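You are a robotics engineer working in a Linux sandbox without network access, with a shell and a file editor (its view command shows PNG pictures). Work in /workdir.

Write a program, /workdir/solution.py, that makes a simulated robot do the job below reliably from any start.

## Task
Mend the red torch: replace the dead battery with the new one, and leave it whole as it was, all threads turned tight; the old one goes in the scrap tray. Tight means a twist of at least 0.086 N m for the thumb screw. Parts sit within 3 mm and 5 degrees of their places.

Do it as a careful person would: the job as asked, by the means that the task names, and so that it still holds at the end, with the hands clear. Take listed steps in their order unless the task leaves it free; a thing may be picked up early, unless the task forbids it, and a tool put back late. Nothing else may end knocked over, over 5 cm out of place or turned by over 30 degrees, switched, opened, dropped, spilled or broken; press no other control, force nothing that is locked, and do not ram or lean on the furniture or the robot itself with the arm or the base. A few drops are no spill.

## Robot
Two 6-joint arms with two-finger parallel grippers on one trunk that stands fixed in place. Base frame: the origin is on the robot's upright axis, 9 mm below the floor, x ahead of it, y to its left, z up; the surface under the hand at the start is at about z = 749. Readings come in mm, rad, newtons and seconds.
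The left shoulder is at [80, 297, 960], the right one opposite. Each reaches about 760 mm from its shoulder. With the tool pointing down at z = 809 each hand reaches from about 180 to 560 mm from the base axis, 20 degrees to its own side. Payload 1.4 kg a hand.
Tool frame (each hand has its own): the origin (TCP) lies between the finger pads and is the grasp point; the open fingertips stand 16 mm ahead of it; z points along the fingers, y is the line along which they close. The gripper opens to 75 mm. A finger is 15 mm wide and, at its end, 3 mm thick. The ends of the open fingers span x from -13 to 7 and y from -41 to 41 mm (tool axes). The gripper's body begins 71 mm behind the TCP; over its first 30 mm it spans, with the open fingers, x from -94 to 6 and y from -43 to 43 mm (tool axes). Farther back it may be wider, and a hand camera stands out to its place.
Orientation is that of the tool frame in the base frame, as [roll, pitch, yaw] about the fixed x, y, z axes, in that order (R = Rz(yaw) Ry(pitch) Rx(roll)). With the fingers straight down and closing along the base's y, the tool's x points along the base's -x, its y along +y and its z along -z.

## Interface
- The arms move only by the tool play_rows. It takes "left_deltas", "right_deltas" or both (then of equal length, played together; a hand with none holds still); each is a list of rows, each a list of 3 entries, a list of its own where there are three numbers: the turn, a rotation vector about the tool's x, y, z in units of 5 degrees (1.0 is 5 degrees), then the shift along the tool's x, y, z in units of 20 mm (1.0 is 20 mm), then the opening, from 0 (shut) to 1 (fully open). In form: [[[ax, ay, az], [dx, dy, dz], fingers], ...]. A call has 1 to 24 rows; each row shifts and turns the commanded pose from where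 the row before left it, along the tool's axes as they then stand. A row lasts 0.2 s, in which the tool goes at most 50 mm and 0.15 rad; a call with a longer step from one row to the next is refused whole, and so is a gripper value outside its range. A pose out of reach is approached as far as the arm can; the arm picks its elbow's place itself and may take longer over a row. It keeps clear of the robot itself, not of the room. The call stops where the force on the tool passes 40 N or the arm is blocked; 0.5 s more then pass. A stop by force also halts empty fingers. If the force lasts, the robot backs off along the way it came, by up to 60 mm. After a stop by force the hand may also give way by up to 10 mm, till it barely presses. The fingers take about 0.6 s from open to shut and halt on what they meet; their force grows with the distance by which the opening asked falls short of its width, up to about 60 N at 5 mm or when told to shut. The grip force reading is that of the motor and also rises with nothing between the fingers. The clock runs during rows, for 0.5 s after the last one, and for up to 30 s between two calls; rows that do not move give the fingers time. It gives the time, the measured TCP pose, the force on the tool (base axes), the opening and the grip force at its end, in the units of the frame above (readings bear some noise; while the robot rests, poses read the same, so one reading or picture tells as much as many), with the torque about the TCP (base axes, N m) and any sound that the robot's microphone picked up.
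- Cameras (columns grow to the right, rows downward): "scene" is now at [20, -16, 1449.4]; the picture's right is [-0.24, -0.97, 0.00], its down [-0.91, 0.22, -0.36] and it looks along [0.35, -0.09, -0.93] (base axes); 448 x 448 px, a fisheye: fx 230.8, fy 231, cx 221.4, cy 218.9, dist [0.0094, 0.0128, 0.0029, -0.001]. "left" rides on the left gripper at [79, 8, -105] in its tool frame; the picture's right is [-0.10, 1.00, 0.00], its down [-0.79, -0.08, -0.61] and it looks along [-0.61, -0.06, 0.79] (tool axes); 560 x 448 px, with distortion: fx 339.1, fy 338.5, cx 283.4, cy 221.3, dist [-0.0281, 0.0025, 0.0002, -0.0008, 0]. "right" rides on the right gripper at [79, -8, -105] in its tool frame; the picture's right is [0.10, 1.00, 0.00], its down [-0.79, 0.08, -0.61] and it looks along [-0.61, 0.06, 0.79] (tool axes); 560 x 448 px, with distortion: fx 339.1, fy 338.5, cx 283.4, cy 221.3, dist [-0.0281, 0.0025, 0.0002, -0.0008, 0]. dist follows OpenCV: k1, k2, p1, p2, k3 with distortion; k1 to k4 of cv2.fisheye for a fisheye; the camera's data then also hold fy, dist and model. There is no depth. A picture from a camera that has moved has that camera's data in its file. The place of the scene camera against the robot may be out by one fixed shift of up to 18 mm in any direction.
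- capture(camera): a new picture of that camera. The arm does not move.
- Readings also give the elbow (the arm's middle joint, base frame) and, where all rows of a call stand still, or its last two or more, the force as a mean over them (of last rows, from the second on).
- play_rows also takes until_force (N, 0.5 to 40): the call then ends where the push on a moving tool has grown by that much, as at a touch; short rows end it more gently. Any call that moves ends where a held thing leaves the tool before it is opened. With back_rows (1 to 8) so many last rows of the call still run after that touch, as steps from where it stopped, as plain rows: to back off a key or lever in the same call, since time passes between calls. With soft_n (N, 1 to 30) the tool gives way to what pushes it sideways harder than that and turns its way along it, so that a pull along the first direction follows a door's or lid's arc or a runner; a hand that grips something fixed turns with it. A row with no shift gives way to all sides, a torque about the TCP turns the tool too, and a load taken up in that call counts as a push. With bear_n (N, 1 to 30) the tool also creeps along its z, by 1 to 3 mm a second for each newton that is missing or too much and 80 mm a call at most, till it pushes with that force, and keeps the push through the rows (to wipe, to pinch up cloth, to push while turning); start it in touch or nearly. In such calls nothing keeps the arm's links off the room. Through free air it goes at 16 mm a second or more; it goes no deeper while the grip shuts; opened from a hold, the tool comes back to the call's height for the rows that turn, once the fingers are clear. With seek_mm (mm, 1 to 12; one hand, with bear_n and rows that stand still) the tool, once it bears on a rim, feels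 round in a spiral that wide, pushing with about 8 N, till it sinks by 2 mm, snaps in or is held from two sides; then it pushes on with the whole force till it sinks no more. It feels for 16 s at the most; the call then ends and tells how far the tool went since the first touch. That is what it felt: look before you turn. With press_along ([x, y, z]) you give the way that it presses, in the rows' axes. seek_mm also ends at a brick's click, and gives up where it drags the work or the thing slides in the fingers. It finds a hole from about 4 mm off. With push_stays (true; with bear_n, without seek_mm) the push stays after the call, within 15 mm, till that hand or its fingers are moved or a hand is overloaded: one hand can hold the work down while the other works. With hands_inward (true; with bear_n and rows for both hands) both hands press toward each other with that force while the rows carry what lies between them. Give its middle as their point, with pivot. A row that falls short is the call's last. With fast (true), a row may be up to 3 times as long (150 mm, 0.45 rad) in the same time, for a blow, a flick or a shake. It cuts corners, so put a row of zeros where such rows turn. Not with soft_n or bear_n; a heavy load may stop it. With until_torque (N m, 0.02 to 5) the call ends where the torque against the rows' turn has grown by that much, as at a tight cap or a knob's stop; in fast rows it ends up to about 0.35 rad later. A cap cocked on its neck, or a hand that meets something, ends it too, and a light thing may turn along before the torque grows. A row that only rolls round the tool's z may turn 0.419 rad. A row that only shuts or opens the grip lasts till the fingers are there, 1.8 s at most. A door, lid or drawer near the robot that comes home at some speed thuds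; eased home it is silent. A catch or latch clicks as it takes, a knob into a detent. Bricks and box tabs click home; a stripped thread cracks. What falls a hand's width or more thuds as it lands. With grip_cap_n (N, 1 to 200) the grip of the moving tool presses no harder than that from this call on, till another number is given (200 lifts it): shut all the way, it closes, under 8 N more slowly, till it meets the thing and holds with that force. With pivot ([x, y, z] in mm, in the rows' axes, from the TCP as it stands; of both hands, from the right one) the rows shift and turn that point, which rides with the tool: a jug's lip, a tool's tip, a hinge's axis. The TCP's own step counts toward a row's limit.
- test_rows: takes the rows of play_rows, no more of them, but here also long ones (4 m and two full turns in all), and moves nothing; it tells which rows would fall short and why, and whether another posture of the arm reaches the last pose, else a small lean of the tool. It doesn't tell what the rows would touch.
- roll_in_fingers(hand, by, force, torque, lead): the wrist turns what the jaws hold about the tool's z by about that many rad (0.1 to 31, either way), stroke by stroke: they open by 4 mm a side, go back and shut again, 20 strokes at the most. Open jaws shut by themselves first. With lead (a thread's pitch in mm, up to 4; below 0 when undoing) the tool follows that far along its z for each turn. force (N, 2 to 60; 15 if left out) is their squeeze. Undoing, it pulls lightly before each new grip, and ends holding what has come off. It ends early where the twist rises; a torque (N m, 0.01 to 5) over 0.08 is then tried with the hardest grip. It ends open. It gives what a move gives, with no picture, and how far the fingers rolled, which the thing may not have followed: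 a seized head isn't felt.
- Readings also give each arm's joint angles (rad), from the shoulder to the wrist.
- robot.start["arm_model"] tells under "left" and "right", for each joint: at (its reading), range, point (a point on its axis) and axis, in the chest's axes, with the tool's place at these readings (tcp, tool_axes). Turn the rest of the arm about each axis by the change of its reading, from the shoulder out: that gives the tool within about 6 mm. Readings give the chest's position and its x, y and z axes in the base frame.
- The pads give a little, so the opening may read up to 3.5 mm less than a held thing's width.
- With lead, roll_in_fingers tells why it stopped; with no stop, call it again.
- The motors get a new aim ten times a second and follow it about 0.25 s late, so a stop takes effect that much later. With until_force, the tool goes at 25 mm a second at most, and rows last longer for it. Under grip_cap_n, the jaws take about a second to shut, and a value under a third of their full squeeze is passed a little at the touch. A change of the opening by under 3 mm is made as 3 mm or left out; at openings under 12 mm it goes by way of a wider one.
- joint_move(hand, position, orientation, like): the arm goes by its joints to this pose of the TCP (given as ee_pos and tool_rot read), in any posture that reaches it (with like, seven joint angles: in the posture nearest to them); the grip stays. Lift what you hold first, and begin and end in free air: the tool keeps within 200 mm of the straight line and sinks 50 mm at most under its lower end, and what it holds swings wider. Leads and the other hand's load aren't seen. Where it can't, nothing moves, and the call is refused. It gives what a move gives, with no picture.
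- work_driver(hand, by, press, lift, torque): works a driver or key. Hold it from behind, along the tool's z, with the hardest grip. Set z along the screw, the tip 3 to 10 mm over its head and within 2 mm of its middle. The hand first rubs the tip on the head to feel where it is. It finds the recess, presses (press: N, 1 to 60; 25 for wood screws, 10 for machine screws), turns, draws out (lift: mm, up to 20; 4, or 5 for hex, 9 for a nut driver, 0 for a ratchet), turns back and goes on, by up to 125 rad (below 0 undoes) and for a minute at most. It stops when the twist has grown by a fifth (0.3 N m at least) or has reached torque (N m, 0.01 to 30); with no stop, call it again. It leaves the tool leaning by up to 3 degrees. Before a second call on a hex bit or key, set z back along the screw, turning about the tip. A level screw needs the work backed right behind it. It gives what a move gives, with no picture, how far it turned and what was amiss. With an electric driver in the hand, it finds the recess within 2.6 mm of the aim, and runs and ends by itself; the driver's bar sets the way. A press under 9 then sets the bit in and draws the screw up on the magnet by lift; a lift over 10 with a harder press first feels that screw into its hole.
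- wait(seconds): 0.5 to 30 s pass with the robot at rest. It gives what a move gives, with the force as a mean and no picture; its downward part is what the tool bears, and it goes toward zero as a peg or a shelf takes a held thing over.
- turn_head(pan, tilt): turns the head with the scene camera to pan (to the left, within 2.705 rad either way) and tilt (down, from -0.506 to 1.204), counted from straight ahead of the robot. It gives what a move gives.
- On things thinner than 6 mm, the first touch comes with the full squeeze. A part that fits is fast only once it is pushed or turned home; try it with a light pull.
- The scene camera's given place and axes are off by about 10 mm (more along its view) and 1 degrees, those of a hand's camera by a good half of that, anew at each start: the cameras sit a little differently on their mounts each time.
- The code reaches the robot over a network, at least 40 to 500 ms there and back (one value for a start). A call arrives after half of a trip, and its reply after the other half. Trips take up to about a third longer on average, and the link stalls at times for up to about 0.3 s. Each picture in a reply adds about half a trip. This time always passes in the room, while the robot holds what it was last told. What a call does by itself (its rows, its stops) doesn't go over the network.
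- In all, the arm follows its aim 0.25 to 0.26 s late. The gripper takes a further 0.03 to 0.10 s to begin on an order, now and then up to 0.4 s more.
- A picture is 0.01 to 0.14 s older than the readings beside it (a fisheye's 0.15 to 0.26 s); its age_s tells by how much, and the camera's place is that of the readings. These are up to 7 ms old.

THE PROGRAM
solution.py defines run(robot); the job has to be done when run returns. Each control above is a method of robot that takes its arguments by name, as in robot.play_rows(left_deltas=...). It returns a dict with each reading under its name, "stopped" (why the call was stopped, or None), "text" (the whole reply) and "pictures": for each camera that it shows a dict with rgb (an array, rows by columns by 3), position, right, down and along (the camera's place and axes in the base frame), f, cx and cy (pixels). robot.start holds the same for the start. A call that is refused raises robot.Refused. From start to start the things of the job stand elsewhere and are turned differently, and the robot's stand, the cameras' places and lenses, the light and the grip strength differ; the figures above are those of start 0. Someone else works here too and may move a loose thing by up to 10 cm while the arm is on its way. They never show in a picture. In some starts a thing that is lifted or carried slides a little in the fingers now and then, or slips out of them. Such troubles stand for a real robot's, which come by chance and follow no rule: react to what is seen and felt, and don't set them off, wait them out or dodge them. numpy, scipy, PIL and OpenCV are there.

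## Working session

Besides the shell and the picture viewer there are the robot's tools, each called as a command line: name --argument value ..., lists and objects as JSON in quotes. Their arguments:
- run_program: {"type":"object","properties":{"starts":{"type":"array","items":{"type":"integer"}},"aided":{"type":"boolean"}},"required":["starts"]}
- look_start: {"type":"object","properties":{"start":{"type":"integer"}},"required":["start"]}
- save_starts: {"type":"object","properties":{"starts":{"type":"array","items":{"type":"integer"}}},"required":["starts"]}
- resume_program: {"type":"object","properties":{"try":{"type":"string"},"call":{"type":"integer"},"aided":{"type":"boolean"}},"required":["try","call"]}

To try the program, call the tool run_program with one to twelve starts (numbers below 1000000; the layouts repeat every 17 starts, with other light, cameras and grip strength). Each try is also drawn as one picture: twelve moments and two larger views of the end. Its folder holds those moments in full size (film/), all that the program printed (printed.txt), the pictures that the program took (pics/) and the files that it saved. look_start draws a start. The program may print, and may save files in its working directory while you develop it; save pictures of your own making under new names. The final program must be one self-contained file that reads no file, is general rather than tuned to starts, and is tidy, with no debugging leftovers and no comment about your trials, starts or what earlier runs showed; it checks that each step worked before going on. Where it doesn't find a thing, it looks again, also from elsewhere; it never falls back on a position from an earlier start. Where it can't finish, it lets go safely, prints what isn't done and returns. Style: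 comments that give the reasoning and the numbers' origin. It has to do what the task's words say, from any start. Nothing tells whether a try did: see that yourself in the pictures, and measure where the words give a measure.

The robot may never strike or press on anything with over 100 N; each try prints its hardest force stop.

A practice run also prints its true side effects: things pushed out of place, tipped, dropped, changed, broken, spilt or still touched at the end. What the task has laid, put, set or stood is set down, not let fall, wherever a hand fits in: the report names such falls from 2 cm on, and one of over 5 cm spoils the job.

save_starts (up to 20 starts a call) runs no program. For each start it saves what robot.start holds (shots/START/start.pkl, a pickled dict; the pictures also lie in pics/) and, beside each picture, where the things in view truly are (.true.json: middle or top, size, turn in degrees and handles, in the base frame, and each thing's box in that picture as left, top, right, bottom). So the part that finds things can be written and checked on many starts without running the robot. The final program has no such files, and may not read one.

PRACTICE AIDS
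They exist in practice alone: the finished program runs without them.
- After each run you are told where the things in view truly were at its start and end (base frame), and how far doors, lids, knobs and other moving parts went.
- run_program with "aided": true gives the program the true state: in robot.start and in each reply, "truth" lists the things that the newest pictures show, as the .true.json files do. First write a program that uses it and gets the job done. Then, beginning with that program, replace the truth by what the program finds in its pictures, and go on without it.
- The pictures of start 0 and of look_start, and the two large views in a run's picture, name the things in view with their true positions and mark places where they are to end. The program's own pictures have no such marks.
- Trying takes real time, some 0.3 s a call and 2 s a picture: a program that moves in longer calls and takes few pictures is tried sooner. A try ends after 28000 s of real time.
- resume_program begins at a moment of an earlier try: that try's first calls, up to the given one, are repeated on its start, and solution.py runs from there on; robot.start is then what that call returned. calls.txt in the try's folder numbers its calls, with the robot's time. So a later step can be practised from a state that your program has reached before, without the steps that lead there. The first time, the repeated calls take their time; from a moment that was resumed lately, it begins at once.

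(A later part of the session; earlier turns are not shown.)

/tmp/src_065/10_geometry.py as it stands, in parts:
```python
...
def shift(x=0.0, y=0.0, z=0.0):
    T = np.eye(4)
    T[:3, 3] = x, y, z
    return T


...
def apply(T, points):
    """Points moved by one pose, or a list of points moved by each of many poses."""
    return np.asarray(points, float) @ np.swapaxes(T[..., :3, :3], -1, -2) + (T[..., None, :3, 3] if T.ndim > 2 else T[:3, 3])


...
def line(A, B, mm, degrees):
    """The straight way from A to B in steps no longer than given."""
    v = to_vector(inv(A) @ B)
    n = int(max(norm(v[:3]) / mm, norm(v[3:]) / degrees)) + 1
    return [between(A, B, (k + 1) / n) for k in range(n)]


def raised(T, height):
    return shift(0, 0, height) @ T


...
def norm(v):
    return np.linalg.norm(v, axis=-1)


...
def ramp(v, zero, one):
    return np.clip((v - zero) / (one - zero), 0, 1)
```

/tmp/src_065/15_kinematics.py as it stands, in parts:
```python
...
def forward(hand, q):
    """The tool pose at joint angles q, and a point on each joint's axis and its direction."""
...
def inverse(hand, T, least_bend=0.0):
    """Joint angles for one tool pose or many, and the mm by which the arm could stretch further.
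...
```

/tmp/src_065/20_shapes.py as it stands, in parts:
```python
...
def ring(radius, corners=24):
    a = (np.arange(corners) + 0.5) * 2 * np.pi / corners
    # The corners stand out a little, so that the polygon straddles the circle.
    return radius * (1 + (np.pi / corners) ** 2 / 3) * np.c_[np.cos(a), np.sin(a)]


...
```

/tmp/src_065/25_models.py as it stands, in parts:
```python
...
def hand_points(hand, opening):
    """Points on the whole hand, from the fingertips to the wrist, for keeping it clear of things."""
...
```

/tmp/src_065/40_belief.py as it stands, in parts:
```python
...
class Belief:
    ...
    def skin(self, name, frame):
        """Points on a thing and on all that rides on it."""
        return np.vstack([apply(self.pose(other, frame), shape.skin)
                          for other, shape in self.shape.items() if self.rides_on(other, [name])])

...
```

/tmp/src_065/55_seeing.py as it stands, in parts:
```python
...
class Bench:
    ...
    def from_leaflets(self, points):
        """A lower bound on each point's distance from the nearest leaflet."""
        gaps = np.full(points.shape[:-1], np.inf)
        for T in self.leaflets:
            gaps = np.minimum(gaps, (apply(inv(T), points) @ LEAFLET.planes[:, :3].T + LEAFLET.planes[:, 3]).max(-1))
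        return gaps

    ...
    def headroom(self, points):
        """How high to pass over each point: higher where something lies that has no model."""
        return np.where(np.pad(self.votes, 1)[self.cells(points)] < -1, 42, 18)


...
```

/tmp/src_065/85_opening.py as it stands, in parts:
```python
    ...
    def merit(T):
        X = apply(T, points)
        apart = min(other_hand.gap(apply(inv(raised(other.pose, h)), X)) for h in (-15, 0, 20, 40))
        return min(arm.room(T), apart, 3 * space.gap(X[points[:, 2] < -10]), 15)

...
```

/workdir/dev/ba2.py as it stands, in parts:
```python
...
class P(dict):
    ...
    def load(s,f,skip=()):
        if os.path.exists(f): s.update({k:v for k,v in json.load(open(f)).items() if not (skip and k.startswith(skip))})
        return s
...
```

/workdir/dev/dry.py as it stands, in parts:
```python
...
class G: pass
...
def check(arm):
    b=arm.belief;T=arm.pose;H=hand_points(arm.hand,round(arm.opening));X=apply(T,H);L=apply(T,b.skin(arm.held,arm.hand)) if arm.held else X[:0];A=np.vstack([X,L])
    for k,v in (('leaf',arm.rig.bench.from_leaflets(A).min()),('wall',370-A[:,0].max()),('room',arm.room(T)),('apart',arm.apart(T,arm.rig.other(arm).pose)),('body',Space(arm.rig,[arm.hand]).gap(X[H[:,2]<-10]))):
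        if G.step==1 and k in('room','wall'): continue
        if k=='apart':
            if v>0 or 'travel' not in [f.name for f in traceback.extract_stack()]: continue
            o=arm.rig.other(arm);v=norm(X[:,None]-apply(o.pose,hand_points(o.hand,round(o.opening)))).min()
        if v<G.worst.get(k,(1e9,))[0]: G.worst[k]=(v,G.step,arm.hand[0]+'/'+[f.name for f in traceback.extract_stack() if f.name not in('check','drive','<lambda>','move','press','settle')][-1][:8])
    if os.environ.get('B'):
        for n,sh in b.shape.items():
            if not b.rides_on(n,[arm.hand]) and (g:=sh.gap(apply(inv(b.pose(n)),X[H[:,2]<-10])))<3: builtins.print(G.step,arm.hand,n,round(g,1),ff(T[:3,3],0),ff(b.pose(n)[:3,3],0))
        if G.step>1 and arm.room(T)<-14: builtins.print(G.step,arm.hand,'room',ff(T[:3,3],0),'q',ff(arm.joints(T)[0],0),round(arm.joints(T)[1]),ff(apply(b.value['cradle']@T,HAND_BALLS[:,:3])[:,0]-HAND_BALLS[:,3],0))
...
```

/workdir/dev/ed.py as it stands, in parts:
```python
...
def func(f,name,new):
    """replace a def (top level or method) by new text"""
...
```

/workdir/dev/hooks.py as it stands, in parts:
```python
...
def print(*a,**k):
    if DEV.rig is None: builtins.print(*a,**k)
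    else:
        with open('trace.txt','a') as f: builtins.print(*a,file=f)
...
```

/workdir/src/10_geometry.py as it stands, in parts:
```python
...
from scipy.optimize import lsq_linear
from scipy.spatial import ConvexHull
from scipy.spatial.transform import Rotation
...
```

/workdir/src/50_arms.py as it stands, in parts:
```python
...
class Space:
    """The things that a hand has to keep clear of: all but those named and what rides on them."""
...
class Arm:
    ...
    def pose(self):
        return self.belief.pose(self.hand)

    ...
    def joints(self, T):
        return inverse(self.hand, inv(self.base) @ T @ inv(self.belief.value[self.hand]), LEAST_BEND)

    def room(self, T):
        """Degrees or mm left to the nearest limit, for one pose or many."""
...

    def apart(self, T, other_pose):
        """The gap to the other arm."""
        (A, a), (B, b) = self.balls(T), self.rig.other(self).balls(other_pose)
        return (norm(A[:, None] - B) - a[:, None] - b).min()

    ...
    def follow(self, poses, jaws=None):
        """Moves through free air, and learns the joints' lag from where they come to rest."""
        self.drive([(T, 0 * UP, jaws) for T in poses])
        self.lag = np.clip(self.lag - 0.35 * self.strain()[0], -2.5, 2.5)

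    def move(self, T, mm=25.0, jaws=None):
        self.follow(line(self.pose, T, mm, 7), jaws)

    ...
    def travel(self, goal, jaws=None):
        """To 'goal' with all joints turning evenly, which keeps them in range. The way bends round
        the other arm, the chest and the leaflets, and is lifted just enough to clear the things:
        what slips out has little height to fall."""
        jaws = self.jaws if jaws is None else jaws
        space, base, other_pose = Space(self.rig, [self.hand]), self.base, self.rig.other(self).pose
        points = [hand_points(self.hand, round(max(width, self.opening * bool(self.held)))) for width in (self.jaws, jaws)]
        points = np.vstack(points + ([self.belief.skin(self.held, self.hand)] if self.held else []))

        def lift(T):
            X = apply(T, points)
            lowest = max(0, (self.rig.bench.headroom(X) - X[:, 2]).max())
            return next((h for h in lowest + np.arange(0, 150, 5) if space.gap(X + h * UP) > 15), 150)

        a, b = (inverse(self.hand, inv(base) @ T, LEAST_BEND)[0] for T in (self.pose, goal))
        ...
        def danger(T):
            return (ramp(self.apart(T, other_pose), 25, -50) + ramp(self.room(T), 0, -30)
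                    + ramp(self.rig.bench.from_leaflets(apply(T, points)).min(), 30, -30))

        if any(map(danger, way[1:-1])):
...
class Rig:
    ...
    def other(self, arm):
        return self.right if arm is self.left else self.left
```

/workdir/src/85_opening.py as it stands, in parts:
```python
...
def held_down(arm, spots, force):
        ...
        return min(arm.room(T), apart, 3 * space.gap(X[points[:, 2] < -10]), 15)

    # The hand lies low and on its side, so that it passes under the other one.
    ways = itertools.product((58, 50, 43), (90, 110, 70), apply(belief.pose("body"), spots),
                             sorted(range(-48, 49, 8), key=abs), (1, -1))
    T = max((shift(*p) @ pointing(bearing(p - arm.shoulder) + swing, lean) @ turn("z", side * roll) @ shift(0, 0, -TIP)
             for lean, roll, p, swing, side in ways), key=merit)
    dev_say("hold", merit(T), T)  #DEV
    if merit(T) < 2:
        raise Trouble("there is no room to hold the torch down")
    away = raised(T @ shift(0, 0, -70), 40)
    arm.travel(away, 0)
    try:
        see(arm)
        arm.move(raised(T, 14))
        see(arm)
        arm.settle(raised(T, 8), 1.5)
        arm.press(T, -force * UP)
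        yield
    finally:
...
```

```bash
cd /workdir && cat src/55_seeing.py && cat dev/ed.py
```

```text
# ---------------------------------------------------------------------------------------------
# Finding the things and keeping track of them
# ---------------------------------------------------------------------------------------------

LYING = spread([1, 1, 0.3], [0.3, 0.3, 1])  # how well a thing just set down on the bench is known
SEATED = spread(0.05, 0.05)


class Bench:
    """Which points round the cradle have been seen to be bare bench, and where leaflets stand on it."""

    def __init__(self):
        self.grid = np.stack(np.meshgrid(np.arange(-440, 301, 10.0), np.arange(-300, 401, 10.0), [0.0]), -1)[:, :, 0]
        self.votes = np.zeros(self.grid.shape[:2])
        self.leaflets = []
        self.kept = []  # outlines that are kept free for setting the batteries down on their way

    def note(self, belief, picture):
        view = belief.pose(picture.camera)
        X = apply(inv(view), self.grid)
        pixels = picture.project(X)
        seen = picture.shows(pixels) & (X[..., 2] > 20)
        seen[seen] = np.isinf(cast(belief.scene(view), unit(X[seen]))[0])
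        # Most of what lies near the cradle is bench. Shadows change its brightness but not its hue.
        near = seen & (norm(self.grid) < 220)
        if near.sum() > 100:
            colour = np.log(picture.sample(pixels) + 5)
            colour -= np.median(colour[near], axis=0)
            alike = (np.ptp(colour, axis=-1) < 0.14) & (np.abs(colour.mean(-1)) < 0.7)
            self.votes += seen * np.where(alike, 1, -1)

    def cells(self, points):
        cell = np.clip(np.rint((points - self.grid[0, 0])[..., :2] / 10) + 1, 0, np.array(self.votes.shape[::-1]) + 1)
        return cell[..., 1].astype(int), cell[..., 0].astype(int)

    def find_leaflets(self):
        """A leaflet shows as a long straight edge behind the torch, with bare bench before it and
        beside its corners. The bench has room for two."""
        poses = np.array([shift(x, y) @ turn("z", yaw) for x in range(-620, 261, 10) for y in range(90, 330, 6)
                          for yaw in range(-24, 25, 3)])
        marks = np.array(list(itertools.product(range(-245, 246, 10), range(-25, 46, 10), [0])))
        signs = np.where((np.abs(marks[:, 0]) < 210) & (marks[:, 1] > 0), -1, 1)
        votes = np.pad(np.clip(self.votes, -2, 2) / 2, 1)
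        scores = np.concatenate([votes[self.cells(apply(some, marks))] @ signs for some in np.array_split(poses, 50)])
        self.leaflets = []
        while scores.max() > 60 and len(self.leaflets) < 2:  # a corner alone scores about 80, a whole edge 300
            self.leaflets.append(poses[scores.argmax()])
            scores[np.abs(poses - self.leaflets[-1])[:, 0, 3] < 420] = 0

    def from_leaflets(self, points):
        """A lower bound on each point's distance from the nearest leaflet."""
        gaps = np.full(points.shape[:-1], np.inf)
        for T in self.leaflets:
            gaps = np.minimum(gaps, (apply(inv(T), points) @ LEAFLET.planes[:, :3].T + LEAFLET.planes[:, 3]).max(-1))
        return gaps

    def clearance(self, points, taken):
        """The distance from each point to the nearest that is taken or isn't known to be bare."""
        bare = np.pad(np.uint8(self.votes > 0), 1)
        bare[self.cells(taken)] = 0
        return 10 * cv2.distanceTransform(bare, cv2.DIST_L2, 5)[self.cells(points)]

    def headroom(self, points):
        """How high to pass over each point: higher where something lies that has no model."""
        return np.where(np.pad(self.votes, 1)[self.cells(points)] < -1, 42, 18)


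def add(belief, name, shape, T, sigma, parent="cradle"):
    belief.put(name, T, sigma, parent)
    belief.shape[name] = shape


def see(arm, knocked=False):
    """Takes a picture and fits the torch and what is fixed to the bench to it."""
    belief, picture = arm.belief, arm.look()
    if knocked:
        guesses = [belief.pose("body")] + [shift(x, 0, SPLIT) for x in range(0, 90, 14)]
        belief.refit(picture, "body", guesses, spread([5, 2, 1], [2, 1, 2]))
    names = ["cradle", "block"] + [name for name in ("body", "cover", "clip", *SCREWS) if belief.rides_on(name, ["body"])]
    if belief.fit(picture, names) < 0.45:
        # In a posture unlike those seen so far the arm may be further off than the filter expects.
        before = belief.cov.copy()
        belief.loosen(arm.hand, spread(6, 1))
        if belief.fit(picture, names, 0.55) < 0.55:
            belief.cov = before
    return picture


def jolted(belief):
    """The torch lies loose in its cradle: a touch can slide it along, or roll it a little."""
    x, doubt = belief.pose("body")[0, 3], spread([2, 1, 0.1], [0.8, 0.1, 0.6])
    if x < 20:  # its tail is between the cradle's cheeks
        belief.put("body", shift(x, 0, SPLIT), doubt, "cradle")
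    else:
        belief.loosen("body", doubt)


def rest_pose(arm):
    """The arm drawn in and swung away from the other one, as far as the wall allows."""
    yaws = yaw_of(arm.base) + SIDE[arm.hand] * np.arange(25, -31, -5)
    poses = np.array([shift(*arm.shoulder[:2], 240) @ turn("z", yaw) @ shift(275) @ pointing(0, 15) for yaw in yaws])
    return poses[np.minimum(arm.room(poses), 8).argmax()]


def rest(arm):
    if norm((arm.pose - rest_pose(arm))[:3, 3]) > 40:
        arm.travel(rest_pose(arm), None if arm.held else FULL_OPENING)


def go(arm, T, jaws=None):
    """Travels with the other arm out of the way."""
    rest(arm.rig.other(arm))
    arm.travel(T, jaws)


def add_torch(belief):
    add(belief, "body", BODY, shift(0, 0, SPLIT), spread([1, 1, 0.1], [0.5, 0.1, 0.5]))
    for name in ("cover", "lamp", "keeper", "dead battery"):
        add(belief, name, PARTS[name].shape, PARTS[name].seat, SEATED, "body")
    add(belief, "clip", CLIP, CLIP_SEAT, spread(0.3, 0.3), "cover")
    for name, T in SCREWS.items():
        add(belief, name, SCREW, T, spread(0.2, 0.1), "cover")
    # The block for the screws belongs to the same fixture as the cradle.
    add(belief, "block", BLOCK, shift(-209.5, 95, 0), spread([2, 2, 0.2], [0.1, 0.1, 1]))


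def find_torch(rig):
    """Finds the torch in the hand cameras, turning the hands to either side if need be."""
    belief = rig.belief
    pictures = [arm.look() for arm in rig.arms]
    for arm, picture in zip(rig.arms, pictures):
        # The fingers in a picture tell how the camera sits on its mount.
        belief.fit(picture, [arm.hand], shapes=[gripper(arm.hand, arm.opening, True)])

    def views():
        yield from pictures[::-1]
        for swing, arm in itertools.product((35, -70, 35), rig.arms):
            arm.move(arm.pose @ turn("z", swing))
            yield arm.look()

    for picture in views():
        view = belief.pose(picture.camera)
        plane = inv(view) @ shift(0, 0, 740)  # the bench is within about 10 mm of that height
        score, seen = ranked(detect(picture, plane, WHOLE_TORCH, ((200, 750), (-450, 500)), belief.scene(view),
                                    spread([6, 6, 10], [2, 2, 3]), 3))[0]
        if score > 0.68:  # other things reach 0.55 at most
            T = view @ seen
            add(belief, "cradle", CRADLE, shift(*T[:3, 3]) @ turn("z", yaw_of(T)), spread(40, [0.05, 0.05, 10]), None)
            if belief.fit(picture, ["cradle"], shapes=[WHOLE_TORCH], near=[seen]) > 0.6:
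                return add_torch(belief)
            del belief.shape["cradle"]
            belief.put("cradle", np.eye(4), spread(0, 0))
    raise Trouble("the torch is nowhere in sight")


def survey(rig):
    """Looks at the torch from several sides with each hand, which calibrates the arms."""
    belief = rig.belief
    for arm in rig.arms:
        rig.bench.note(belief, see(arm))
    for arm in rig.arms[::-1]:
        for point, distance, swing in (((-60, -90, 0), 360, -40), ((-90, -60, 0), 340, 35), ((-20, 0, 50), 210, 0)):
            go(arm, arm.view(np.array(point), distance, swing=swing))
            rig.bench.note(belief, see(arm))
        if belief.sigma("body", arm.hand)[:3].max() > 1.5:
            raise Trouble(f"the {arm.hand} camera can't make out the torch")
        rig.bench.find_leaflets()


def standing(shape, T):
    """The turn T, shifted so that the shape is centred on the origin and touches z = 0."""
    X = np.vstack([solid.points for solid in placed(shape, T) if solid.outline])
    return shift(*-(X.min(0) + np.ptp(X, axis=0) * [0.5, 0.5, 0])) @ T


def label_side(picture, seen):
    """The new battery has the same outline upside down. Returns the turn, none or a half, that
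    puts its red terminal where the picture has it, or None if its faces are seen edge on."""
    def evidence(twin):
        T = seen @ twin
        terminal = apply(T, TERMINAL)
        facing = ramp(-unit(terminal) @ T[:3, 2], 0.1, 0.4)
        column, row = np.clip(picture.project(terminal), 4, picture.size - 5).round().astype(int)
        return facing * (min(picture.fits[RED, row - 2:row + 3, column - 2:column + 3].max(), 0.6) - 0.3)

    worse, better = sorted((np.eye(4), shift(0, 0, 28.5) @ turn("x", 180)), key=evidence)
    return better if evidence(better) - evidence(worse) > 0.15 else None


def spot(rig, picture, name, shape, around, fallen=False):
    """Searches a picture for a thing near the pose 'around'. One that has fallen may lie on any
    face or lean, on the bench, in the torch or on top of it."""
    belief = rig.belief
    view = belief.pose(picture.camera)
    others = belief.scene(view, [other for other in belief.shape if belief.rides_on(other, [name])])
    region = around[:2, 3:] + (160 if fallen else 250) * BOTH

    def search(postures, heights, doubt, count):
        # Of the two ways round that look nearly alike, the one nearer to how it lay is likelier.
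        return ranked((score + 0.03 * (inv(around) @ view @ T @ P)[0, 0], T @ P) for P in postures for height in heights
                      for score, T in detect(picture, inv(view) @ shift(0, 0, height), Shape(placed(shape, P)),
                                             region, others, doubt, count))

    faces = [np.eye(4)] + [standing(shape, turn(*how)) for how in (("x", 90), ("y", 90), ("y", -90)) if fallen]
    score, seen = search(faces, [0], spread([4, 4, 2], [1, 1, 5]), 6)[0]
    dev_spot(name, [(score, view @ seen)])  #DEV
    face = max(faces, key=lambda P: P[2, :3] @ (view @ seen)[2, :3])
    foot = view @ seen @ inv(face)
    T, doubt = shift(*foot[:2, 3]) @ turn("z", yaw_of(foot)) @ face, LYING * [8, 8, 1, 1, 1, 4]
    if fallen and score < 0.85:
        leans = [(0, roll) for roll in range(-60, 91, 30)] + list(itertools.product((-20, 20), (0, 90)))
        matches = search([standing(shape, turn("y", a) @ turn("x", b)) for a, b in leans], (0, 22, 44), spread([4, 4, 8], 7), 3)
        # A box at the wrong roll has much the same outline, so the best are tried at other rolls too.
        middle = shift(*shape.skin.mean(0))
        best = ranked(try_pose(picture, shape, guess @ middle @ turn("x", roll) @ inv(middle), spread(5, 6), others)
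                      for _, guess in matches[:6] for roll in range(-60, 91, 30))[0]
        dev_spot(name, [(best[0], view @ best[1])])  #DEV
        if best[0] > max(score + 0.03, 0.78):
            (score, seen), T, doubt = best, view @ best[1], spread(8, 5)
    twin = label_side(picture, seen) if shape is BATTERY and fallen else np.eye(4)
    cut_off = not picture.shows(picture.project(apply(seen, shape.points))).all()  # a corner alone fits either way round
    if score < (0.78 if cut_off else 0.68 if fallen else 0.6) or twin is None:
        return False
    add(belief, name, shape, T @ twin, SEATED)
    belief.loosen(name, doubt, inv(face @ twin))
    explained = norm(rig.bench.grid - T[:3, 3]) < norm(shape.points).max() + 25
    rig.bench.votes[explained] = np.maximum(rig.bench.votes[explained], 0)
    return belief.fit(picture, [name], near=[seen @ twin]) > 0.5


def find(rig, name, shape, around, fallen=False):
    """Looks for a thing with both hands, first at 'around' from several sides, then all over the bench."""
    here = around[:3, 3] * [1, 1, 0]
    elsewhere = sorted((np.array([x, y, 0.0]) for x in (-220, 0, 200) for y in (-130, 110)), key=lambda p: norm(p - here))
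    for point, swing in [(here, swing) for swing in (0, 35, -35)] + [(point, 0) for point in elsewhere]:
        for arm in sorted(rig.arms, key=lambda a: norm(a.shoulder - point)):
            T = arm.view(point, 280 if fallen else 320, swing=swing)
            if not arm.held and arm.room(T) > 0:
                go(arm, T, FULL_OPENING)
                if spot(rig, see(arm, fallen), name, shape, shift(*(point - here)) @ around, fallen):
                    return
    raise Trouble(f"the {name} is nowhere in sight")
def sub(f,a,b):
    import glob
    f=glob.glob(f'/workdir/src/{f}*')[0] if f[0].isdigit() else f
    s=open(f).read();assert s.count(a)==1,(f,a,s.count(a));open(f,'w').write(s.replace(a,b))
def func(f,name,new):
    """replace a def (top level or method) by new text"""
    import glob,ast
    f=glob.glob(f'/workdir/src/{f}*')[0];s=open(f).read();L=s.split('\n')
    n=[n for n in ast.walk(ast.parse(s)) if isinstance(n,(ast.FunctionDef,ast.ClassDef)) and n.name==name];assert len(n)==1,(name,len(n));n=n[0]
    a=min([n.lineno]+[d.lineno for d in n.decorator_list])
    L[a-1:n.end_lineno]=new.strip('\n').split('\n') if new else []
    import re
    open(f,'w').write(re.sub(r'\n{4,}','\n\n\n','\n'.join(L)))
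```

```bash
cd /workdir && cat > /tmp/e.py <<'EOF'
from dev.ed import *
sub('85','if merit(T) < 2:','if merit(T) < -4:')
sub('50','''        space, base, other_pose = Space(self.rig, [self.hand]), self.base, self.rig.other(self).pose
''','''        space, base, other = Space(self.rig, [self.hand]), self.base, self.rig.other(self)
        other_pose = other.pose
        other_hand = KDTree(apply(other_pose, hand_points(other.hand, round(other.opening))))
''')
sub('50','''            return (ramp(self.apart(T, other_pose), 25, -50) + ramp(self.room(T), 0, -30)
                    + ramp(self.rig.bench.from_leaflets(apply(T, points)).min(), 30, -30))
''','''            # The robot refuses to go on where its hands come within about 35 mm of each other.
            X = apply(T, points)
            return (ramp(self.apart(T, other_pose), 25, -50) + 4 * ramp(other_hand.query(X)[0].min(), 70, 0)
                    + ramp(self.room(T), 0, -30) + ramp(self.rig.bench.from_leaflets(X).min(), 30, -30))
''')
sub('10','import ConvexHull','import ConvexHull, KDTree')
EOF
PYTHONPATH=. python3 /tmp/e.py && OMP_NUM_THREADS=1 python3 dev/dry.py 0 0 180 176 16 3 14 8 220
```

```text
0 cL-32,11 lL-10,13 kL-20,3 dL4,-13 nR4,-15 h[15, 15] room-32@7r/travel
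180 cL0,-13 lL16,9 kL-12,11 nL22,-1 h[9, 15] wall-14@7r/travel room-13@7r/travel apart8@7r/travel
176 cL-2,-15 lL-10,15 kL0,15 h[15, 15] wall-0@7r/travel apart11@7r/travel
16 cL-2,-15 lL-10,13 kL0,13 h[15, 15] leaf7@8l/reach_fo apart17@7r/travel
3 cL-2,-15 lL-10,15 kL-20,3 h[15, 15] apart19@7r/travel
14 cL-4,-15 lL-22,1 kL-22,17 nL-34,13 h[15, 15] apart25@7r/travel
8 cL8,-15 lL-12,15 kL-8,-9 dL12,11 h[1, 15] wall-7@7r/travel apart3@7r/travel
220 cL-2,-15 lL-28,3 kL-34,9 dL-20,-7 nR-20,-5 h[15, 15] 
```

```bash
cd /workdir && cat > /tmp/e.py <<'EOF'
from dev.ed import *
sub('dev/dry.py',"    if os.environ.get('B'):","""    if os.environ.get('W') and G.step==7 and arm.hand=='right' and 'travel' in [f.name for f in traceback.extract_stack()]:
        o=arm.rig.other(arm);builtins.print(ff(T[:3,3],0),'z',ff(T[:3,2],1),'wrist',ff(apply(T,WRIST),0),'other',ff(o.pose[:3,3],0),ff(apply(o.pose,WRIST),0),'d',round(norm(X[:,None]-apply(o.pose,hand_points(o.hand,round(o.opening)))).min()),'room',round(arm.room(T)),'q',ff(arm.joints(T)[0],0))
    if os.environ.get('B'):""")
EOF
PYTHONPATH=. python3 /tmp/e.py && W=1 OMP_NUM_THREADS=1 python3 dev/dry.py 0 176 | head -70
```

```text
176 cL-2,-15 lL-10,15 kL0,15 h[15, 15] wall-0@7r/travel apart11@7r/travel
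264 -326 225 z 0.2 0.2 -1.0 wrist 264 -338 397 other -38 0 56 -65 -0 226 d 361 room 10 q -6 -5 114 54 86 -1
269 -323 211 z 0.2 0.3 -0.9 wrist 271 -347 381 other -38 0 56 -65 -0 226 d 359 room 3 q -8 -6 118 48 83 1
270 -315 198 z 0.2 0.4 -0.9 wrist 274 -352 366 other -38 0 56 -65 -0 226 d 353 room 0 q -9 -6 122 43 80 5
267 -305 186 z 0.2 0.4 -0.9 wrist 274 -354 351 other -38 0 56 -65 -0 226 d 344 room 0 q -10 -6 125 37 77 9
260 -292 176 z 0.2 0.5 -0.9 wrist 271 -353 337 other -38 0 56 -65 -0 226 d 331 room 4 q -9 -5 129 31 75 14
250 -278 166 z 0.1 0.5 -0.8 wrist 265 -350 322 other -38 0 56 -65 -0 226 d 313 room 11 q -8 -5 132 25 72 20
237 -261 158 z 0.1 0.6 -0.8 wrist 257 -344 308 other -38 0 56 -65 -0 226 d 291 room 14 q -6 -4 136 19 70 27
221 -243 152 z 0.1 0.6 -0.8 wrist 247 -336 294 other -38 0 56 -65 -0 226 d 266 room 11 q -3 -4 139 12 68 34
212 -234 149 z 0.1 0.6 -0.8 wrist 240 -331 288 other -38 0 56 -65 -0 226 d 252 room 9 q -1 -3 141 9 68 39
202 -224 146 z 0.1 0.7 -0.8 wrist 234 -326 281 other -38 0 56 -65 -0 226 d 238 room 8 q 1 -2 142 5 67 43
192 -214 144 z 0.1 0.7 -0.7 wrist 226 -320 275 other -38 0 56 -65 -0 226 d 223 room 7 q 3 -2 143 2 67 47
181 -204 142 z 0.0 0.7 -0.7 wrist 219 -314 268 other -38 0 56 -65 -0 226 d 208 room 5 q 5 -1 145 -2 67 51
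169 -193 141 z 0.0 0.7 -0.7 wrist 210 -307 262 other -38 0 56 -65 -0 226 d 191 room 4 q 8 1 146 -6 66 56
157 -182 139 z -0.0 0.7 -0.7 wrist 202 -300 256 other -38 0 56 -65 -0 226 d 175 room 3 q 10 2 147 -10 67 61
145 -171 138 z -0.0 0.7 -0.7 wrist 193 -292 251 other -38 0 56 -65 -0 226 d 158 room 3 q 13 4 147 -14 67 65
132 -159 138 z -0.0 0.8 -0.6 wrist 183 -284 245 other -38 0 56 -65 -0 226 d 140 room 2 q 16 5 148 -18 67 70
118 -147 137 z -0.1 0.8 -0.6 wrist 173 -274 240 other -38 0 56 -65 -0 226 d 122 room 2 q 18 8 148 -22 68 75
104 -135 137 z -0.1 0.8 -0.6 wrist 162 -265 234 other -38 0 56 -65 -0 226 d 103 room 2 q 21 10 148 -26 68 80
89 -122 137 z -0.1 0.8 -0.6 wrist 151 -254 229 other -38 0 56 -65 -0 226 d 83 room 3 q 24 12 147 -30 69 84
74 -109 138 z -0.1 0.8 -0.6 wrist 139 -242 224 other -38 0 56 -65 -0 226 d 63 room 4 q 27 15 146 -33 70 89
62 -96 138 z -0.2 0.8 -0.6 wrist 130 -230 221 other -38 0 56 -65 -0 226 d 45 room 6 q 30 17 144 -35 70 92
50 -82 139 z -0.2 0.8 -0.5 wrist 120 -218 218 other -38 0 56 -65 -0 226 d 28 room 8 q 32 20 142 -37 71 95
38 -69 139 z -0.2 0.8 -0.5 wrist 110 -206 215 other -38 0 56 -65 -0 226 d 11 room 10 q 34 22 140 -38 72 98
38 -69 139 z -0.2 0.8 -0.5 wrist 110 -206 215 other -38 0 56 -65 -0 226 d 11 room 10 q 34 22 140 -38 72 98
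50 -82 139 z -0.2 0.8 -0.5 wrist 120 -218 218 other -38 -0 101 -65 -0 271 d 31 room 8 q 32 20 142 -37 71 95
62 -96 138 z -0.2 0.8 -0.6 wrist 130 -230 221 other -38 -0 101 -65 -0 271 d 44 room 6 q 30 17 144 -35 70 92
74 -109 138 z -0.1 0.8 -0.6 wrist 139 -242 224 other -38 -0 101 -65 -0 271 d 58 room 4 q 27 15 146 -33 70 89
89 -122 137 z -0.1 0.8 -0.6 wrist 151 -254 229 other -38 -0 101 -65 -0 271 d 75 room 3 q 24 12 147 -30 69 84
104 -135 137 z -0.1 0.8 -0.6 wrist 162 -265 234 other -38 -0 101 -65 -0 271 d 93 room 2 q 21 10 148 -26 68 80
118 -147 137 z -0.1 0.8 -0.6 wrist 173 -274 240 other -38 -0 101 -65 -0 271 d 110 room 2 q 18 8 148 -22 68 75
132 -159 138 z -0.0 0.8 -0.6 wrist 183 -284 245 other -38 -0 101 -65 -0 271 d 127 room 2 q 16 5 148 -18 67 70
145 -171 138 z -0.0 0.7 -0.7 wrist 193 -292 251 other -38 -0 101 -65 -0 271 d 142 room 3 q 13 4 147 -14 67 65
157 -182 139 z -0.0 0.7 -0.7 wrist 202 -300 256 other -38 -0 101 -65 -0 271 d 158 room 3 q 10 2 147 -10 67 61
169 -193 141 z 0.0 0.7 -0.7 wrist 210 -307 262 other -38 -0 101 -65 -0 271 d 173 room 4 q 8 1 146 -6 66 56
181 -204 142 z 0.0 0.7 -0.7 wrist 219 -314 268 other -38 -0 101 -65 -0 271 d 187 room 5 q 5 -1 145 -2 67 51
192 -214 144 z 0.1 0.7 -0.7 wrist 226 -320 275 other -38 -0 101 -65 -0 271 d 201 room 7 q 3 -2 143 2 67 47
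202 -224 146 z 0.1 0.7 -0.8 wrist 234 -326 281 other -38 -0 101 -65 -0 271 d 214 room 8 q 1 -2 142 5 67 43
212 -234 149 z 0.1 0.6 -0.8 wrist 240 -331 288 other -38 -0 101 -65 -0 271 d 227 room 9 q -1 -3 141 9 68 39
221 -243 152 z 0.1 0.6 -0.8 wrist 247 -336 294 other -38 -0 101 -65 -0 271 d 239 room 11 q -3 -4 139 12 68 34
237 -261 158 z 0.1 0.6 -0.8 wrist 257 -344 308 other -38 -0 101 -65 -0 271 d 261 room 14 q -6 -4 136 19 70 27
250 -278 166 z 0.1 0.5 -0.8 wrist 265 -350 322 other -38 -0 101 -65 -0 271 d 281 room 11 q -8 -5 132 25 72 20
260 -292 176 z 0.2 0.5 -0.9 wrist 271 -353 337 other -38 -0 101 -65 -0 271 d 297 room 4 q -9 -5 129 31 75 14
267 -305 186 z 0.2 0.4 -0.9 wrist 274 -354 351 other -38 -0 101 -65 -0 271 d 308 room 0 q -10 -6 125 37 77 9
270 -315 198 z 0.2 0.4 -0.9 wrist 274 -352 366 other -38 -0 101 -65 -0 271 d 317 room 0 q -9 -6 122 43 80 5
269 -323 211 z 0.2 0.3 -0.9 wrist 271 -347 381 other -38 -0 101 -65 -0 271 d 322 room 3 q -8 -6 118 48 83 1
264 -326 225 z 0.2 0.2 -1.0 wrist 264 -338 397 other -38 -0 101 -65 -0 271 d 323 room 10 q -6 -5 114 54 86 -1
250 -314 240 z 0.2 0.2 -1.0 wrist 250 -315 412 other -38 -0 101 -65 -0 271 d 306 room 25 q 0 -4 109 60 90 0
250 -314 240 z 0.2 0.2 -1.0 wrist 250 -315 412 other -38 -0 101 -65 -0 271 d 306 room 25 q 0 -4 109 60 90 0
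```

```bash
cd /workdir && cat > /tmp/e.py <<'EOF'
from dev.ed import *
sub('50','''        space, base, other = Space(self.rig, [self.hand]), self.base, self.rig.other(self)
        other_pose = other.pose
        other_hand = KDTree(apply(other_pose, hand_points(other.hand, round(other.opening))))
''','''        space, base, other = Space(self.rig, [self.hand]), self.base, self.rig.other(self)
        other_pose, other_hand = other.pose, other.surface()
''')
sub('50','''    def apart(self, T, other_pose):''','''    def surface(self):
        return KDTree(apply(self.pose, hand_points(self.hand, round(self.opening))))

    def apart(self, T, other_pose):''')
sub('85','''    away = raised(T @ shift(0, 0, -70), 40)
''','''    # It comes in from far enough back to stay clear of the other hand's camera.
    away = max((shift(x, 0, up) @ T @ shift(0, 0, -back) for back in (70, 100, 130) for x in (0, -25, 25) for up in (30, 14)),
               key=lambda P: min(other.surface().query(apply(P, points))[0].min(), 45 + arm.room(P), 50))
''')
EOF
PYTHONPATH=. python3 /tmp/e.py && OMP_NUM_THREADS=1 python3 dev/dry.py 0
```

```text
0 cL-32,11 lL-10,13 kL-20,3 dL4,-13 nR4,-15 h[15, 15] room-17@7r/travel
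170 cL-30,17 lL-10,13 kL-6,-9 dL4,-15 nR4,-15 h[15, 15] wall3@7r/travel apart6@7r/travel
1 cL-2,-15 lL-4,15 kL-12,9 nR-20,-1 h[15, 15] wall4@7r/travel room-14@7r/travel apart20@7r/travel
2 cL-18,-7 lL-30,17 kL-10,-9 dL-2,-17 nR-2,-17 h[15, 15] 
3 cL-2,-15 lL-10,15 kL-20,3 h[15, 15] wall2@7r/travel
4 cL-22,-7 lL-10,-9 kL-24,17 dL2,-13 nR-2,-17 h[15, 15] 
5 cL4,-15 lL-30,17 kL-18,3 nL22,-17 h[4, 15] body1@7r/held_dow room-13@7r/travel
6 cL-4,-15 lL-10,15 kL-30,11 dL-20,-1 nL-18,-1 h[15, 15] 
176 cL-2,-15 lL-10,15 kL0,15 h[15, 15] 
7 cL0,-13 lL-12,13 kL-20,3 h[15, 15] 
8 cL8,-15 lL-12,15 kL-8,-9 dL12,11 h[1, 15] wall-7@7r/travel
9 cL-34,13 lL-6,13 kL-6,-9 dL4,-13 nR4,-13 h[5, 15] leaf9@11l/travel body2@7r/held_dow room-13@7r/travel apart7@7r/travel
179 cL-34,13 lL-20,1 kL-14,-9 dL2,-13 nR4,-15 h[15, 15] leaf10@14l/grip
213 cL-34,13 lL-8,-11 kL-20,3 dL4,-15 nR4,-15 h[15, 15] wall1@7r/travel
10 cL-18,-9 lL-32,5 kL-18,3 dL2,-11 nR2,-11 h[15, 15] apart22@7r/travel
180 cL0,-13 lL16,9 kL-12,11 nL22,-1 h[9, 15] 
11 cL-16,-9 lL-10,15 kL-4,-9 dL4,-15 nR4,-15 h[15, 15] 
12 cL-18,-9 lL-6,-11 kL-12,11 dL4,-13 nL4,-15 h[15, 15] 
13 cL-4,-15 lL-10,15 kL-24,17 dL-18,-1 nL-18,-1 h[15, 15] 
14 cL-4,-15 lL-22,1 kL-22,17 nL-34,13 h[15, 15] 
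184 cL-30,17 lL-6,-9 kL10,-19 dL4,-13 nR4,-13 h[6, 15] body2@7r/held_dow wall-3@7r/travel room-14@7r/held_dow
15 cL-22,-9 lL-32,17 kL-6,-9 dL2,-13 nR-2,-17 h[15, 15] 
16 cL-2,-15 lL-10,13 kL0,13 h[15, 15] leaf7@8l/reach_fo
220 cL-2,-15 lL-28,3 kL-34,9 dL-20,-7 nR-20,-5 h[15, 15] apart24@7r/travel
```

```bash
cd /workdir && W=1 OMP_NUM_THREADS=1 python3 dev/dry.py 0 170 | awk 'NR%2==0' | cut -c1-140 | head -40; W=1 OMP_NUM_THREADS=1 python3 dev/dry.py 0 220 | awk 'NR%2==0' | head -20
```

```text
280 -341 226 z 0.2 0.2 -0.9 wrist 265 -342 398 other -34 0 58 10 0 224 d 346 room 7 q -8 -6 115 53 90 -15
281 -331 213 z 0.3 0.3 -0.9 wrist 252 -336 382 other -34 0 58 10 0 224 d 320 room 18 q -5 -8 120 46 90 -24
270 -311 201 z 0.3 0.3 -0.9 wrist 227 -324 367 other -34 0 58 10 0 224 d 286 room 25 q 1 -9 125 39 91 -30
246 -284 189 z 0.3 0.4 -0.9 wrist 192 -308 351 other -34 0 58 10 0 224 d 246 room 19 q 10 -11 131 31 94 -33
220 -260 181 z 0.3 0.4 -0.8 wrist 160 -295 339 other -34 0 58 10 0 224 d 212 room 16 q 18 -11 134 25 96 -35
200 -243 176 z 0.3 0.5 -0.8 wrist 136 -285 330 other -34 0 58 10 0 224 d 188 room 14 q 24 -10 136 21 99 -35
176 -225 171 z 0.3 0.5 -0.8 wrist 111 -275 322 other -34 0 58 10 0 224 d 167 room 13 q 30 -8 137 17 101 -35
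151 -207 166 z 0.3 0.6 -0.8 wrist 83 -265 313 other -34 0 58 10 0 224 d 150 room 13 q 36 -6 137 13 104 -36
122 -189 162 z 0.2 0.6 -0.8 wrist 55 -255 305 other -34 0 58 10 0 224 d 124 room 13 q 42 -3 137 9 106 -36
92 -170 157 z 0.2 0.6 -0.7 wrist 24 -245 296 other -34 0 58 10 0 224 d 103 room 15 q 48 1 135 6 109 -37
59 -151 153 z 0.2 0.7 -0.7 wrist -7 -235 288 other -34 0 58 10 0 224 d 91 room 17 q 54 6 133 3 111 -37
25 -132 149 z 0.2 0.7 -0.7 wrist -39 -224 279 other -34 0 58 10 0 224 d 74 room 15 q 59 11 129 -0 114 -39
-12 -112 145 z 0.1 0.7 -0.7 wrist -73 -212 271 other -34 0 58 10 0 224 d 53 room 3 q 64 17 125 -3 115 -40
-45 -91 142 z 0.1 0.7 -0.7 wrist -103 -198 263 other -34 0 58 10 0 224 d 33 room -5 q 67 22 119 -4 117 -42
-74 -70 139 z 0.1 0.8 -0.6 wrist -129 -182 258 other -34 0 58 10 0 224 d 29 room -9 q 69 28 113 -4 117 -44
-59 -81 140 z 0.1 0.8 -0.7 wrist -116 -190 261 other -34 0 103 10 0 269 d 6 room -7 q 68 25 116 -4 117 -43
-31 -102 143 z 0.1 0.7 -0.7 wrist -90 -206 266 other -34 0 103 10 0 269 d 21 room -3 q 66 19 122 -4 116 -42
7 -122 147 z 0.2 0.7 -0.7 wrist -56 -218 275 other -34 0 103 10 0 269 d 42 room 9 q 61 14 127 -2 114 -40
42 -142 151 z 0.2 0.7 -0.7 wrist -23 -229 284 other -34 0 103 10 0 269 d 62 room 19 q 56 8 131 1 112 -38
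76 -161 155 z 0.2 0.6 -0.7 wrist 9 -240 292 other -34 0 103 10 0 269 d 81 room 16 q 51 3 134 4 110 -37
108 -179 159 z 0.2 0.6 -0.8 wrist 40 -250 301 other -34 0 103 10 0 269 d 104 room 14 q 45 -1 136 8 108 -36
137 -198 164 z 0.3 0.6 -0.8 wrist 69 -260 309 other -34 0 103 10 0 269 d 124 room 13 q 39 -4 137 11 105 -36
164 -216 169 z 0.3 0.5 -0.8 wrist 98 -270 318 other -34 0 103 10 0 269 d 141 room 13 q 33 -7 137 15 102 -36
189 -234 173 z 0.3 0.5 -0.8 wrist 124 -280 326 other -34 0 103 10 0 269 d 156 room 14 q 27 -9 136 19 100 -35
211 -252 179 z 0.3 0.5 -0.8 wrist 149 -290 334 other -34 0 103 10 0 269 d 171 room 15 q 20 -10 135 23 97 -35
230 -268 184 z 0.3 0.4 -0.9 wrist 172 -299 343 other -34 0 103 10 0 269 d 189 room 17 q 15 -11 133 27 95 -34
260 -298 195 z 0.3 0.4 -0.9 wrist 211 -316 359 other -34 0 103 10 0 269 d 228 room 22 q 5 -10 128 35 92 -32
277 -322 207 z 0.3 0.3 -0.9 wrist 241 -330 375 other -34 0 103 10 0 269 d 263 room 27 q -2 -9 123 42 91 -27
282 -337 220 z 0.2 0.2 -0.9 wrist 260 -340 390 other -34 0 103 10 0 269 d 292 room 11 q -7 -7 117 50 90 -20
274 -341 233 z 0.2 0.2 -1.0 wrist 266 -341 405 other -34 0 103 10 0 269 d 310 room 7 q -8 -5 112 56 90 -9
261 -327 240 z 0.2 0.2 -1.0 wrist 261 -327 412 other -34 0 103 10 0 269 d 301 room 14 q -5 -4 109 60 90 0
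239 -288 220 z 0.1 0.2 -1.0 wrist 250 -291 392 other -330 120 240 -330 119 412 d 573 room 28 q 1 2 108 57 90 14
226 -270 209 z 0.1 0.2 -1.0 wrist 242 -273 381 other -330 120 240 -330 119 412 d 554 room 32 q 5 5 108 56 90 20
211 -252 198 z 0.1 0.2 -1.0 wrist 233 -255 369 other -330 120 240 -330 119 412 d 534 room 33 q 8 7 107 55 90 27
196 -236 187 z 0.1 0.1 -1.0 wrist 222 -239 357 other -330 120 240 -330 119 412 d 515 room 34 q 11 10 107 54 90 34
179 -220 175 z 0.1 0.1 -1.0 wrist 209 -223 344 other -330 120 240 -330 119 412 d 495 room 35 q 14 13 106 53 90 41
161 -205 163 z 0.0 0.1 -1.0 wrist 195 -208 331 other -330 120 240 -330 119 412 d 475 room 36 q 18 16 106 52 90 47
142 -192 150 z 0.0 0.1 -1.0 wrist 179 -195 318 other -330 120 240 -330 119 412 d 447 room 37 q 21 18 105 51 90 54170 cL-30,17 lL-10,13 kL-6,
278 -165 223 z 0.1 0.3 -1.0 wrist 259 -168 394 other -36 0 58 -15 0 228 d 242 room 9 q -9 -10 116 57 93 -11
268 -166 207 z 0.2 0.3 -0.9 wrist 232 -176 375 other -36 0 58 -15 0 228 d 211 room 4 q -3 -13 123 51 97 -16
247 -161 192 z 0.2 0.4 -0.9 wrist 197 -182 355 other -36 0 58 -15 0 228 d 172 room 5 q 6 -16 129 44 102 -20
217 -152 178 z 0.2 0.4 -0.9 wrist 154 -187 334 other -36 0 58 -15 0 228 d 135 room 9 q 17 -16 134 37 108 -21
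178 -142 165 z 0.3 0.5 -0.8 wrist 107 -194 313 other -36 0 58 -15 0 228 d 97 room 13 q 29 -12 137 31 115 -21
143 -134 156 z 0.3 0.6 -0.8 wrist 69 -199 297 other -36 0 58 -15 0 228 d 82 room 13 q 37 -8 137 26 120 -20
119 -129 150 z 0.2 0.6 -0.8 wrist 43 -203 286 other -36 0 58 -15 0 228 d 75 room 13 q 43 -4 137 23 123 -21
93 -124 145 z 0.2 0.6 -0.7 wrist 17 -207 275 other -36 0 58 -15 0 228 d 69 room 14 q 48 0 136 20 127 -21
66 -119 139 z 0.2 0.7 -0.7 wrist -9 -211 264 other -36 0 58 -15 0 228 d 61 room 16 q 53 5 134 17 129 -22
38 -114 134 z 0.2 0.7 -0.7 wrist -35 -215 252 other -36 0 58 -15 0 228 d 54 room 13 q 57 10 131 15 132 -24
10 -109 129 z 0.2 0.7 -0.6 wrist -61 -219 241 other -36 0 58 -15 0 228 d 49 room 6 q 60 15 128 12 135 -26
-19 -104 125 z 0.2 0.8 -0.6 wrist -87 -222 230 other -36 0 58 -15 0 228 d 43 room 0 q 63 20 125 9 137 -29
-49 -98 120 z 0.1 0.8 -0.6 wrist -112 -224 219 other -36 0 58 -15 0 228 d 37 room -5 q 66 25 121 6 139 -32
-80 -86 116 z 0.1 0.8 -0.5 wrist -139 -219 207 other -36 0 58 -15 0 228 d 35 room -4 q 67 31 115 3 140 -37
-97 -78 113 z 0.1 0.8 -0.5 wrist -153 -214 202 other -36 0 58 -15 0 228 d 45 room -1 q 68 34 112 1 141 -40
-63 -95 118 z 0.1 0.8 -0.6 wrist -125 -224 213 other -36 0 103 -15 0 273 d 17 room -7 q 67 27 119 5 140 -34
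-34 -101 122 z 0.1 0.8 -0.6 wrist -99 -223 224 other -36 0 103 -15 0 273 d 21 room -3 q 65 22 123 8 138 -30
-5 -107 127 z 0.2 0.8 -0.6 wrist -74 -220 235 other -36 0 103 -15 0 273 d 26 room 3 q 62 17 126 10 136 -27
24 -111 132 z 0.2 0.7 -0.7 wrist -48 -217 247 other -36 0 103 -15 0 273 d 31 room 10 q 59 13 130 13 133 -25
52 -116 137 z 0.2 0.7 -0.7 wrist -22 -213 258 other -36 0 103 -15 0 273 d 37 room 17 q 55 8 132 16 131 -23
```

```bash
cd /workdir && cat > /tmp/e.py <<'EOF'
from dev.ed import *
func('50','travel','''
    def detour(self, way, points):
        """The way bent round the other arm, the chest, the wall and the leaflets, as smoothly as
        can be. 'points' lie on the hand and its load."""
        other = self.rig.other(self)
        other_pose, other_hand = other.pose, other.surface()

        def danger(T):
            # The robot refuses to go on where its hands come within about 35 mm of each other.
            X = apply(T, points)
            return (ramp(self.apart(T, other_pose), 25, -50) + 4 * ramp(other_hand.query(X)[0].min(), 70, 0)
                    + 4 * ramp(self.room(T), 0, -80) + 2 * ramp(self.rig.bench.from_leaflets(X).min(), 30, -60))

        if not any(map(danger, way[1:-1])):
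            return way
        bends = np.vstack([ring(0, 1)] + [ring(radius, 8) for radius in (20, 45, 75, 115)])
        jerk = (norm(bends[:, None] - bends) / 80) ** 2
        costs, routes = np.where(jerk[0] > 0, np.inf, 0), [way[:1]] * len(bends)
        for T in way[1:-1]:
            options, arriving = [shift(*by) @ T for by in bends], costs[:, None] + jerk
            costs = arriving.min(0) + [danger(P) ** 2 for P in options]
            routes = [routes[k] + [P] for k, P in zip(arriving.argmin(0), options)]
        return routes[(costs + jerk[0]).argmin()] + way[-1:]

    def travel(self, goal, jaws=None):
        """To 'goal' with all joints turning evenly, which keeps them in range. The way is lifted
        just enough to clear the things, so what slips out has little height to fall."""
        jaws = self.jaws if jaws is None else jaws
        space, base = Space(self.rig, [self.hand]), self.base
        points = [hand_points(self.hand, round(max(width, self.opening * bool(self.held)))) for width in (self.jaws, jaws)]
        points = np.vstack(points + ([self.belief.skin(self.held, self.hand)] if self.held else []))

        def lift(T):
            X = apply(T, points)
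            lowest = max(0, (self.rig.bench.headroom(X) - X[:, 2]).max())
            return next((h for h in lowest + np.arange(0, 150, 5) if space.gap(X + h * UP) > 15), 150)

        a, b = (inverse(self.hand, inv(base) @ T, LEAST_BEND)[0] for T in (self.pose, goal))
        n = int(max(np.abs(b - a).max() / 7, np.abs(b - a)[:3].max() / 4)) + 2
        way = self.detour([base @ forward(self.hand, q)[0] for q in np.linspace(a, b, n)], points)
        # Each lift begins a step early, lasts a step longer and then slopes off.
        steps = np.abs(np.arange(n)[:, None] - np.arange(n))
        lifts = (np.array([lift(T) for T in way]) - 20 * np.maximum(steps - 1, 0)).max(1)
        if lifts[0] > 12:
            self.move(raised(way[0], lifts[0]))
        self.follow([raised(T, h) for T, h in zip(way[1:-1], lifts[1:])] + [raised(goal, lifts[-1])]
                    + line(raised(goal, lifts[-1]), goal, 25, 7), jaws)
''')
EOF
PYTHONPATH=. python3 /tmp/e.py && time OMP_NUM_THREADS=1 python3 dev/dry.py 0
```

```text
0 cL-32,11 lL-10,13 kL-20,3 dL4,-13 nR4,-15 h[15, 15] room-28@7r/travel
170 cL-30,17 lL-10,13 kL-6,-9 dL4,-15 nR4,-15 h[15, 15] room-23@7r/travel
1 cL-2,-15 lL-4,15 kL-12,9 nR-20,-1 h[15, 15] wall-3@8r/travel room-19@7r/travel apart20@7r/travel
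2 cL-18,-7 lL-30,17 kL-10,-9 dL-2,-17 nR-2,-17 h[15, 15] 
3 cL-2,-15 lL-10,15 kL-20,3 h[15, 15] wall2@7r/travel
4 cL-22,-7 lL-10,-9 kL-24,17 dL2,-13 nR-2,-17 h[15, 15] 
5 cL4,-15 lL-30,17 kL-18,3 nL22,-17 h[4, 15] body1@7r/held_dow room-13@7r/travel
6 cL-4,-15 lL-10,15 kL-30,11 dL-20,-1 nL-18,-1 h[15, 15] room-13@7r/travel
176 cL-2,-15 lL-10,15 kL0,15 h[15, 15] 
7 cL0,-13 lL-12,13 kL-20,3 h[15, 15] 
8 cL8,-15 lL-12,15 kL-8,-9 dL12,11 h[1, 15] wall-3@7r/travel
9 cL-34,13 lL-6,13 kL-6,-9 dL4,-13 nR4,-13 h[5, 15] leaf6@11l/travel body2@7r/held_dow room-13@7r/travel apart2@7r/travel
179 cL-34,13 lL-20,1 kL-14,-9 dL2,-13 nR4,-15 h[15, 15] leaf9@14l/grip wall-1@8r/travel
213 cL-34,13 lL-8,-11 kL-20,3 dL4,-15 nR4,-15 h[15, 15] room-25@7r/travel
10 cL-18,-9 lL-32,5 kL-18,3 dL2,-11 nR2,-11 h[15, 15] room-43@7r/travel apart39@7r/travel
180 cL0,-13 lL16,9 kL-12,11 nL22,-1 h[9, 15] 
11 cL-16,-9 lL-10,15 kL-4,-9 dL4,-15 nR4,-15 h[15, 15] 
12 cL-18,-9 lL-6,-11 kL-12,11 dL4,-13 nL4,-15 h[15, 15] 
13 cL-4,-15 lL-10,15 kL-24,17 dL-18,-1 nL-18,-1 h[15, 15] 
14 cL-4,-15 lL-22,1 kL-22,17 nL-34,13 h[15, 15] 
184 cL-30,17 lL-6,-9 kL10,-19 dL4,-13 nR4,-13 h[6, 15] leaf4@11l/travel body2@7r/held_dow room-19@7r/travel
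15 cL-22,-9 lL-32,17 kL-6,-9 dL2,-13 nR-2,-17 h[15, 15] 
16 cL-2,-15 lL-10,13 kL0,13 h[15, 15] leaf7@8l/reach_fo
220 cL-2,-15 lL-28,3 kL-34,9 dL-20,-7 nR-20,-5 h[15, 15] room-39@7r/travel apart37@7r/travel
real	6m28.235s
user	12m15.647s
sys	0m12.748s
```

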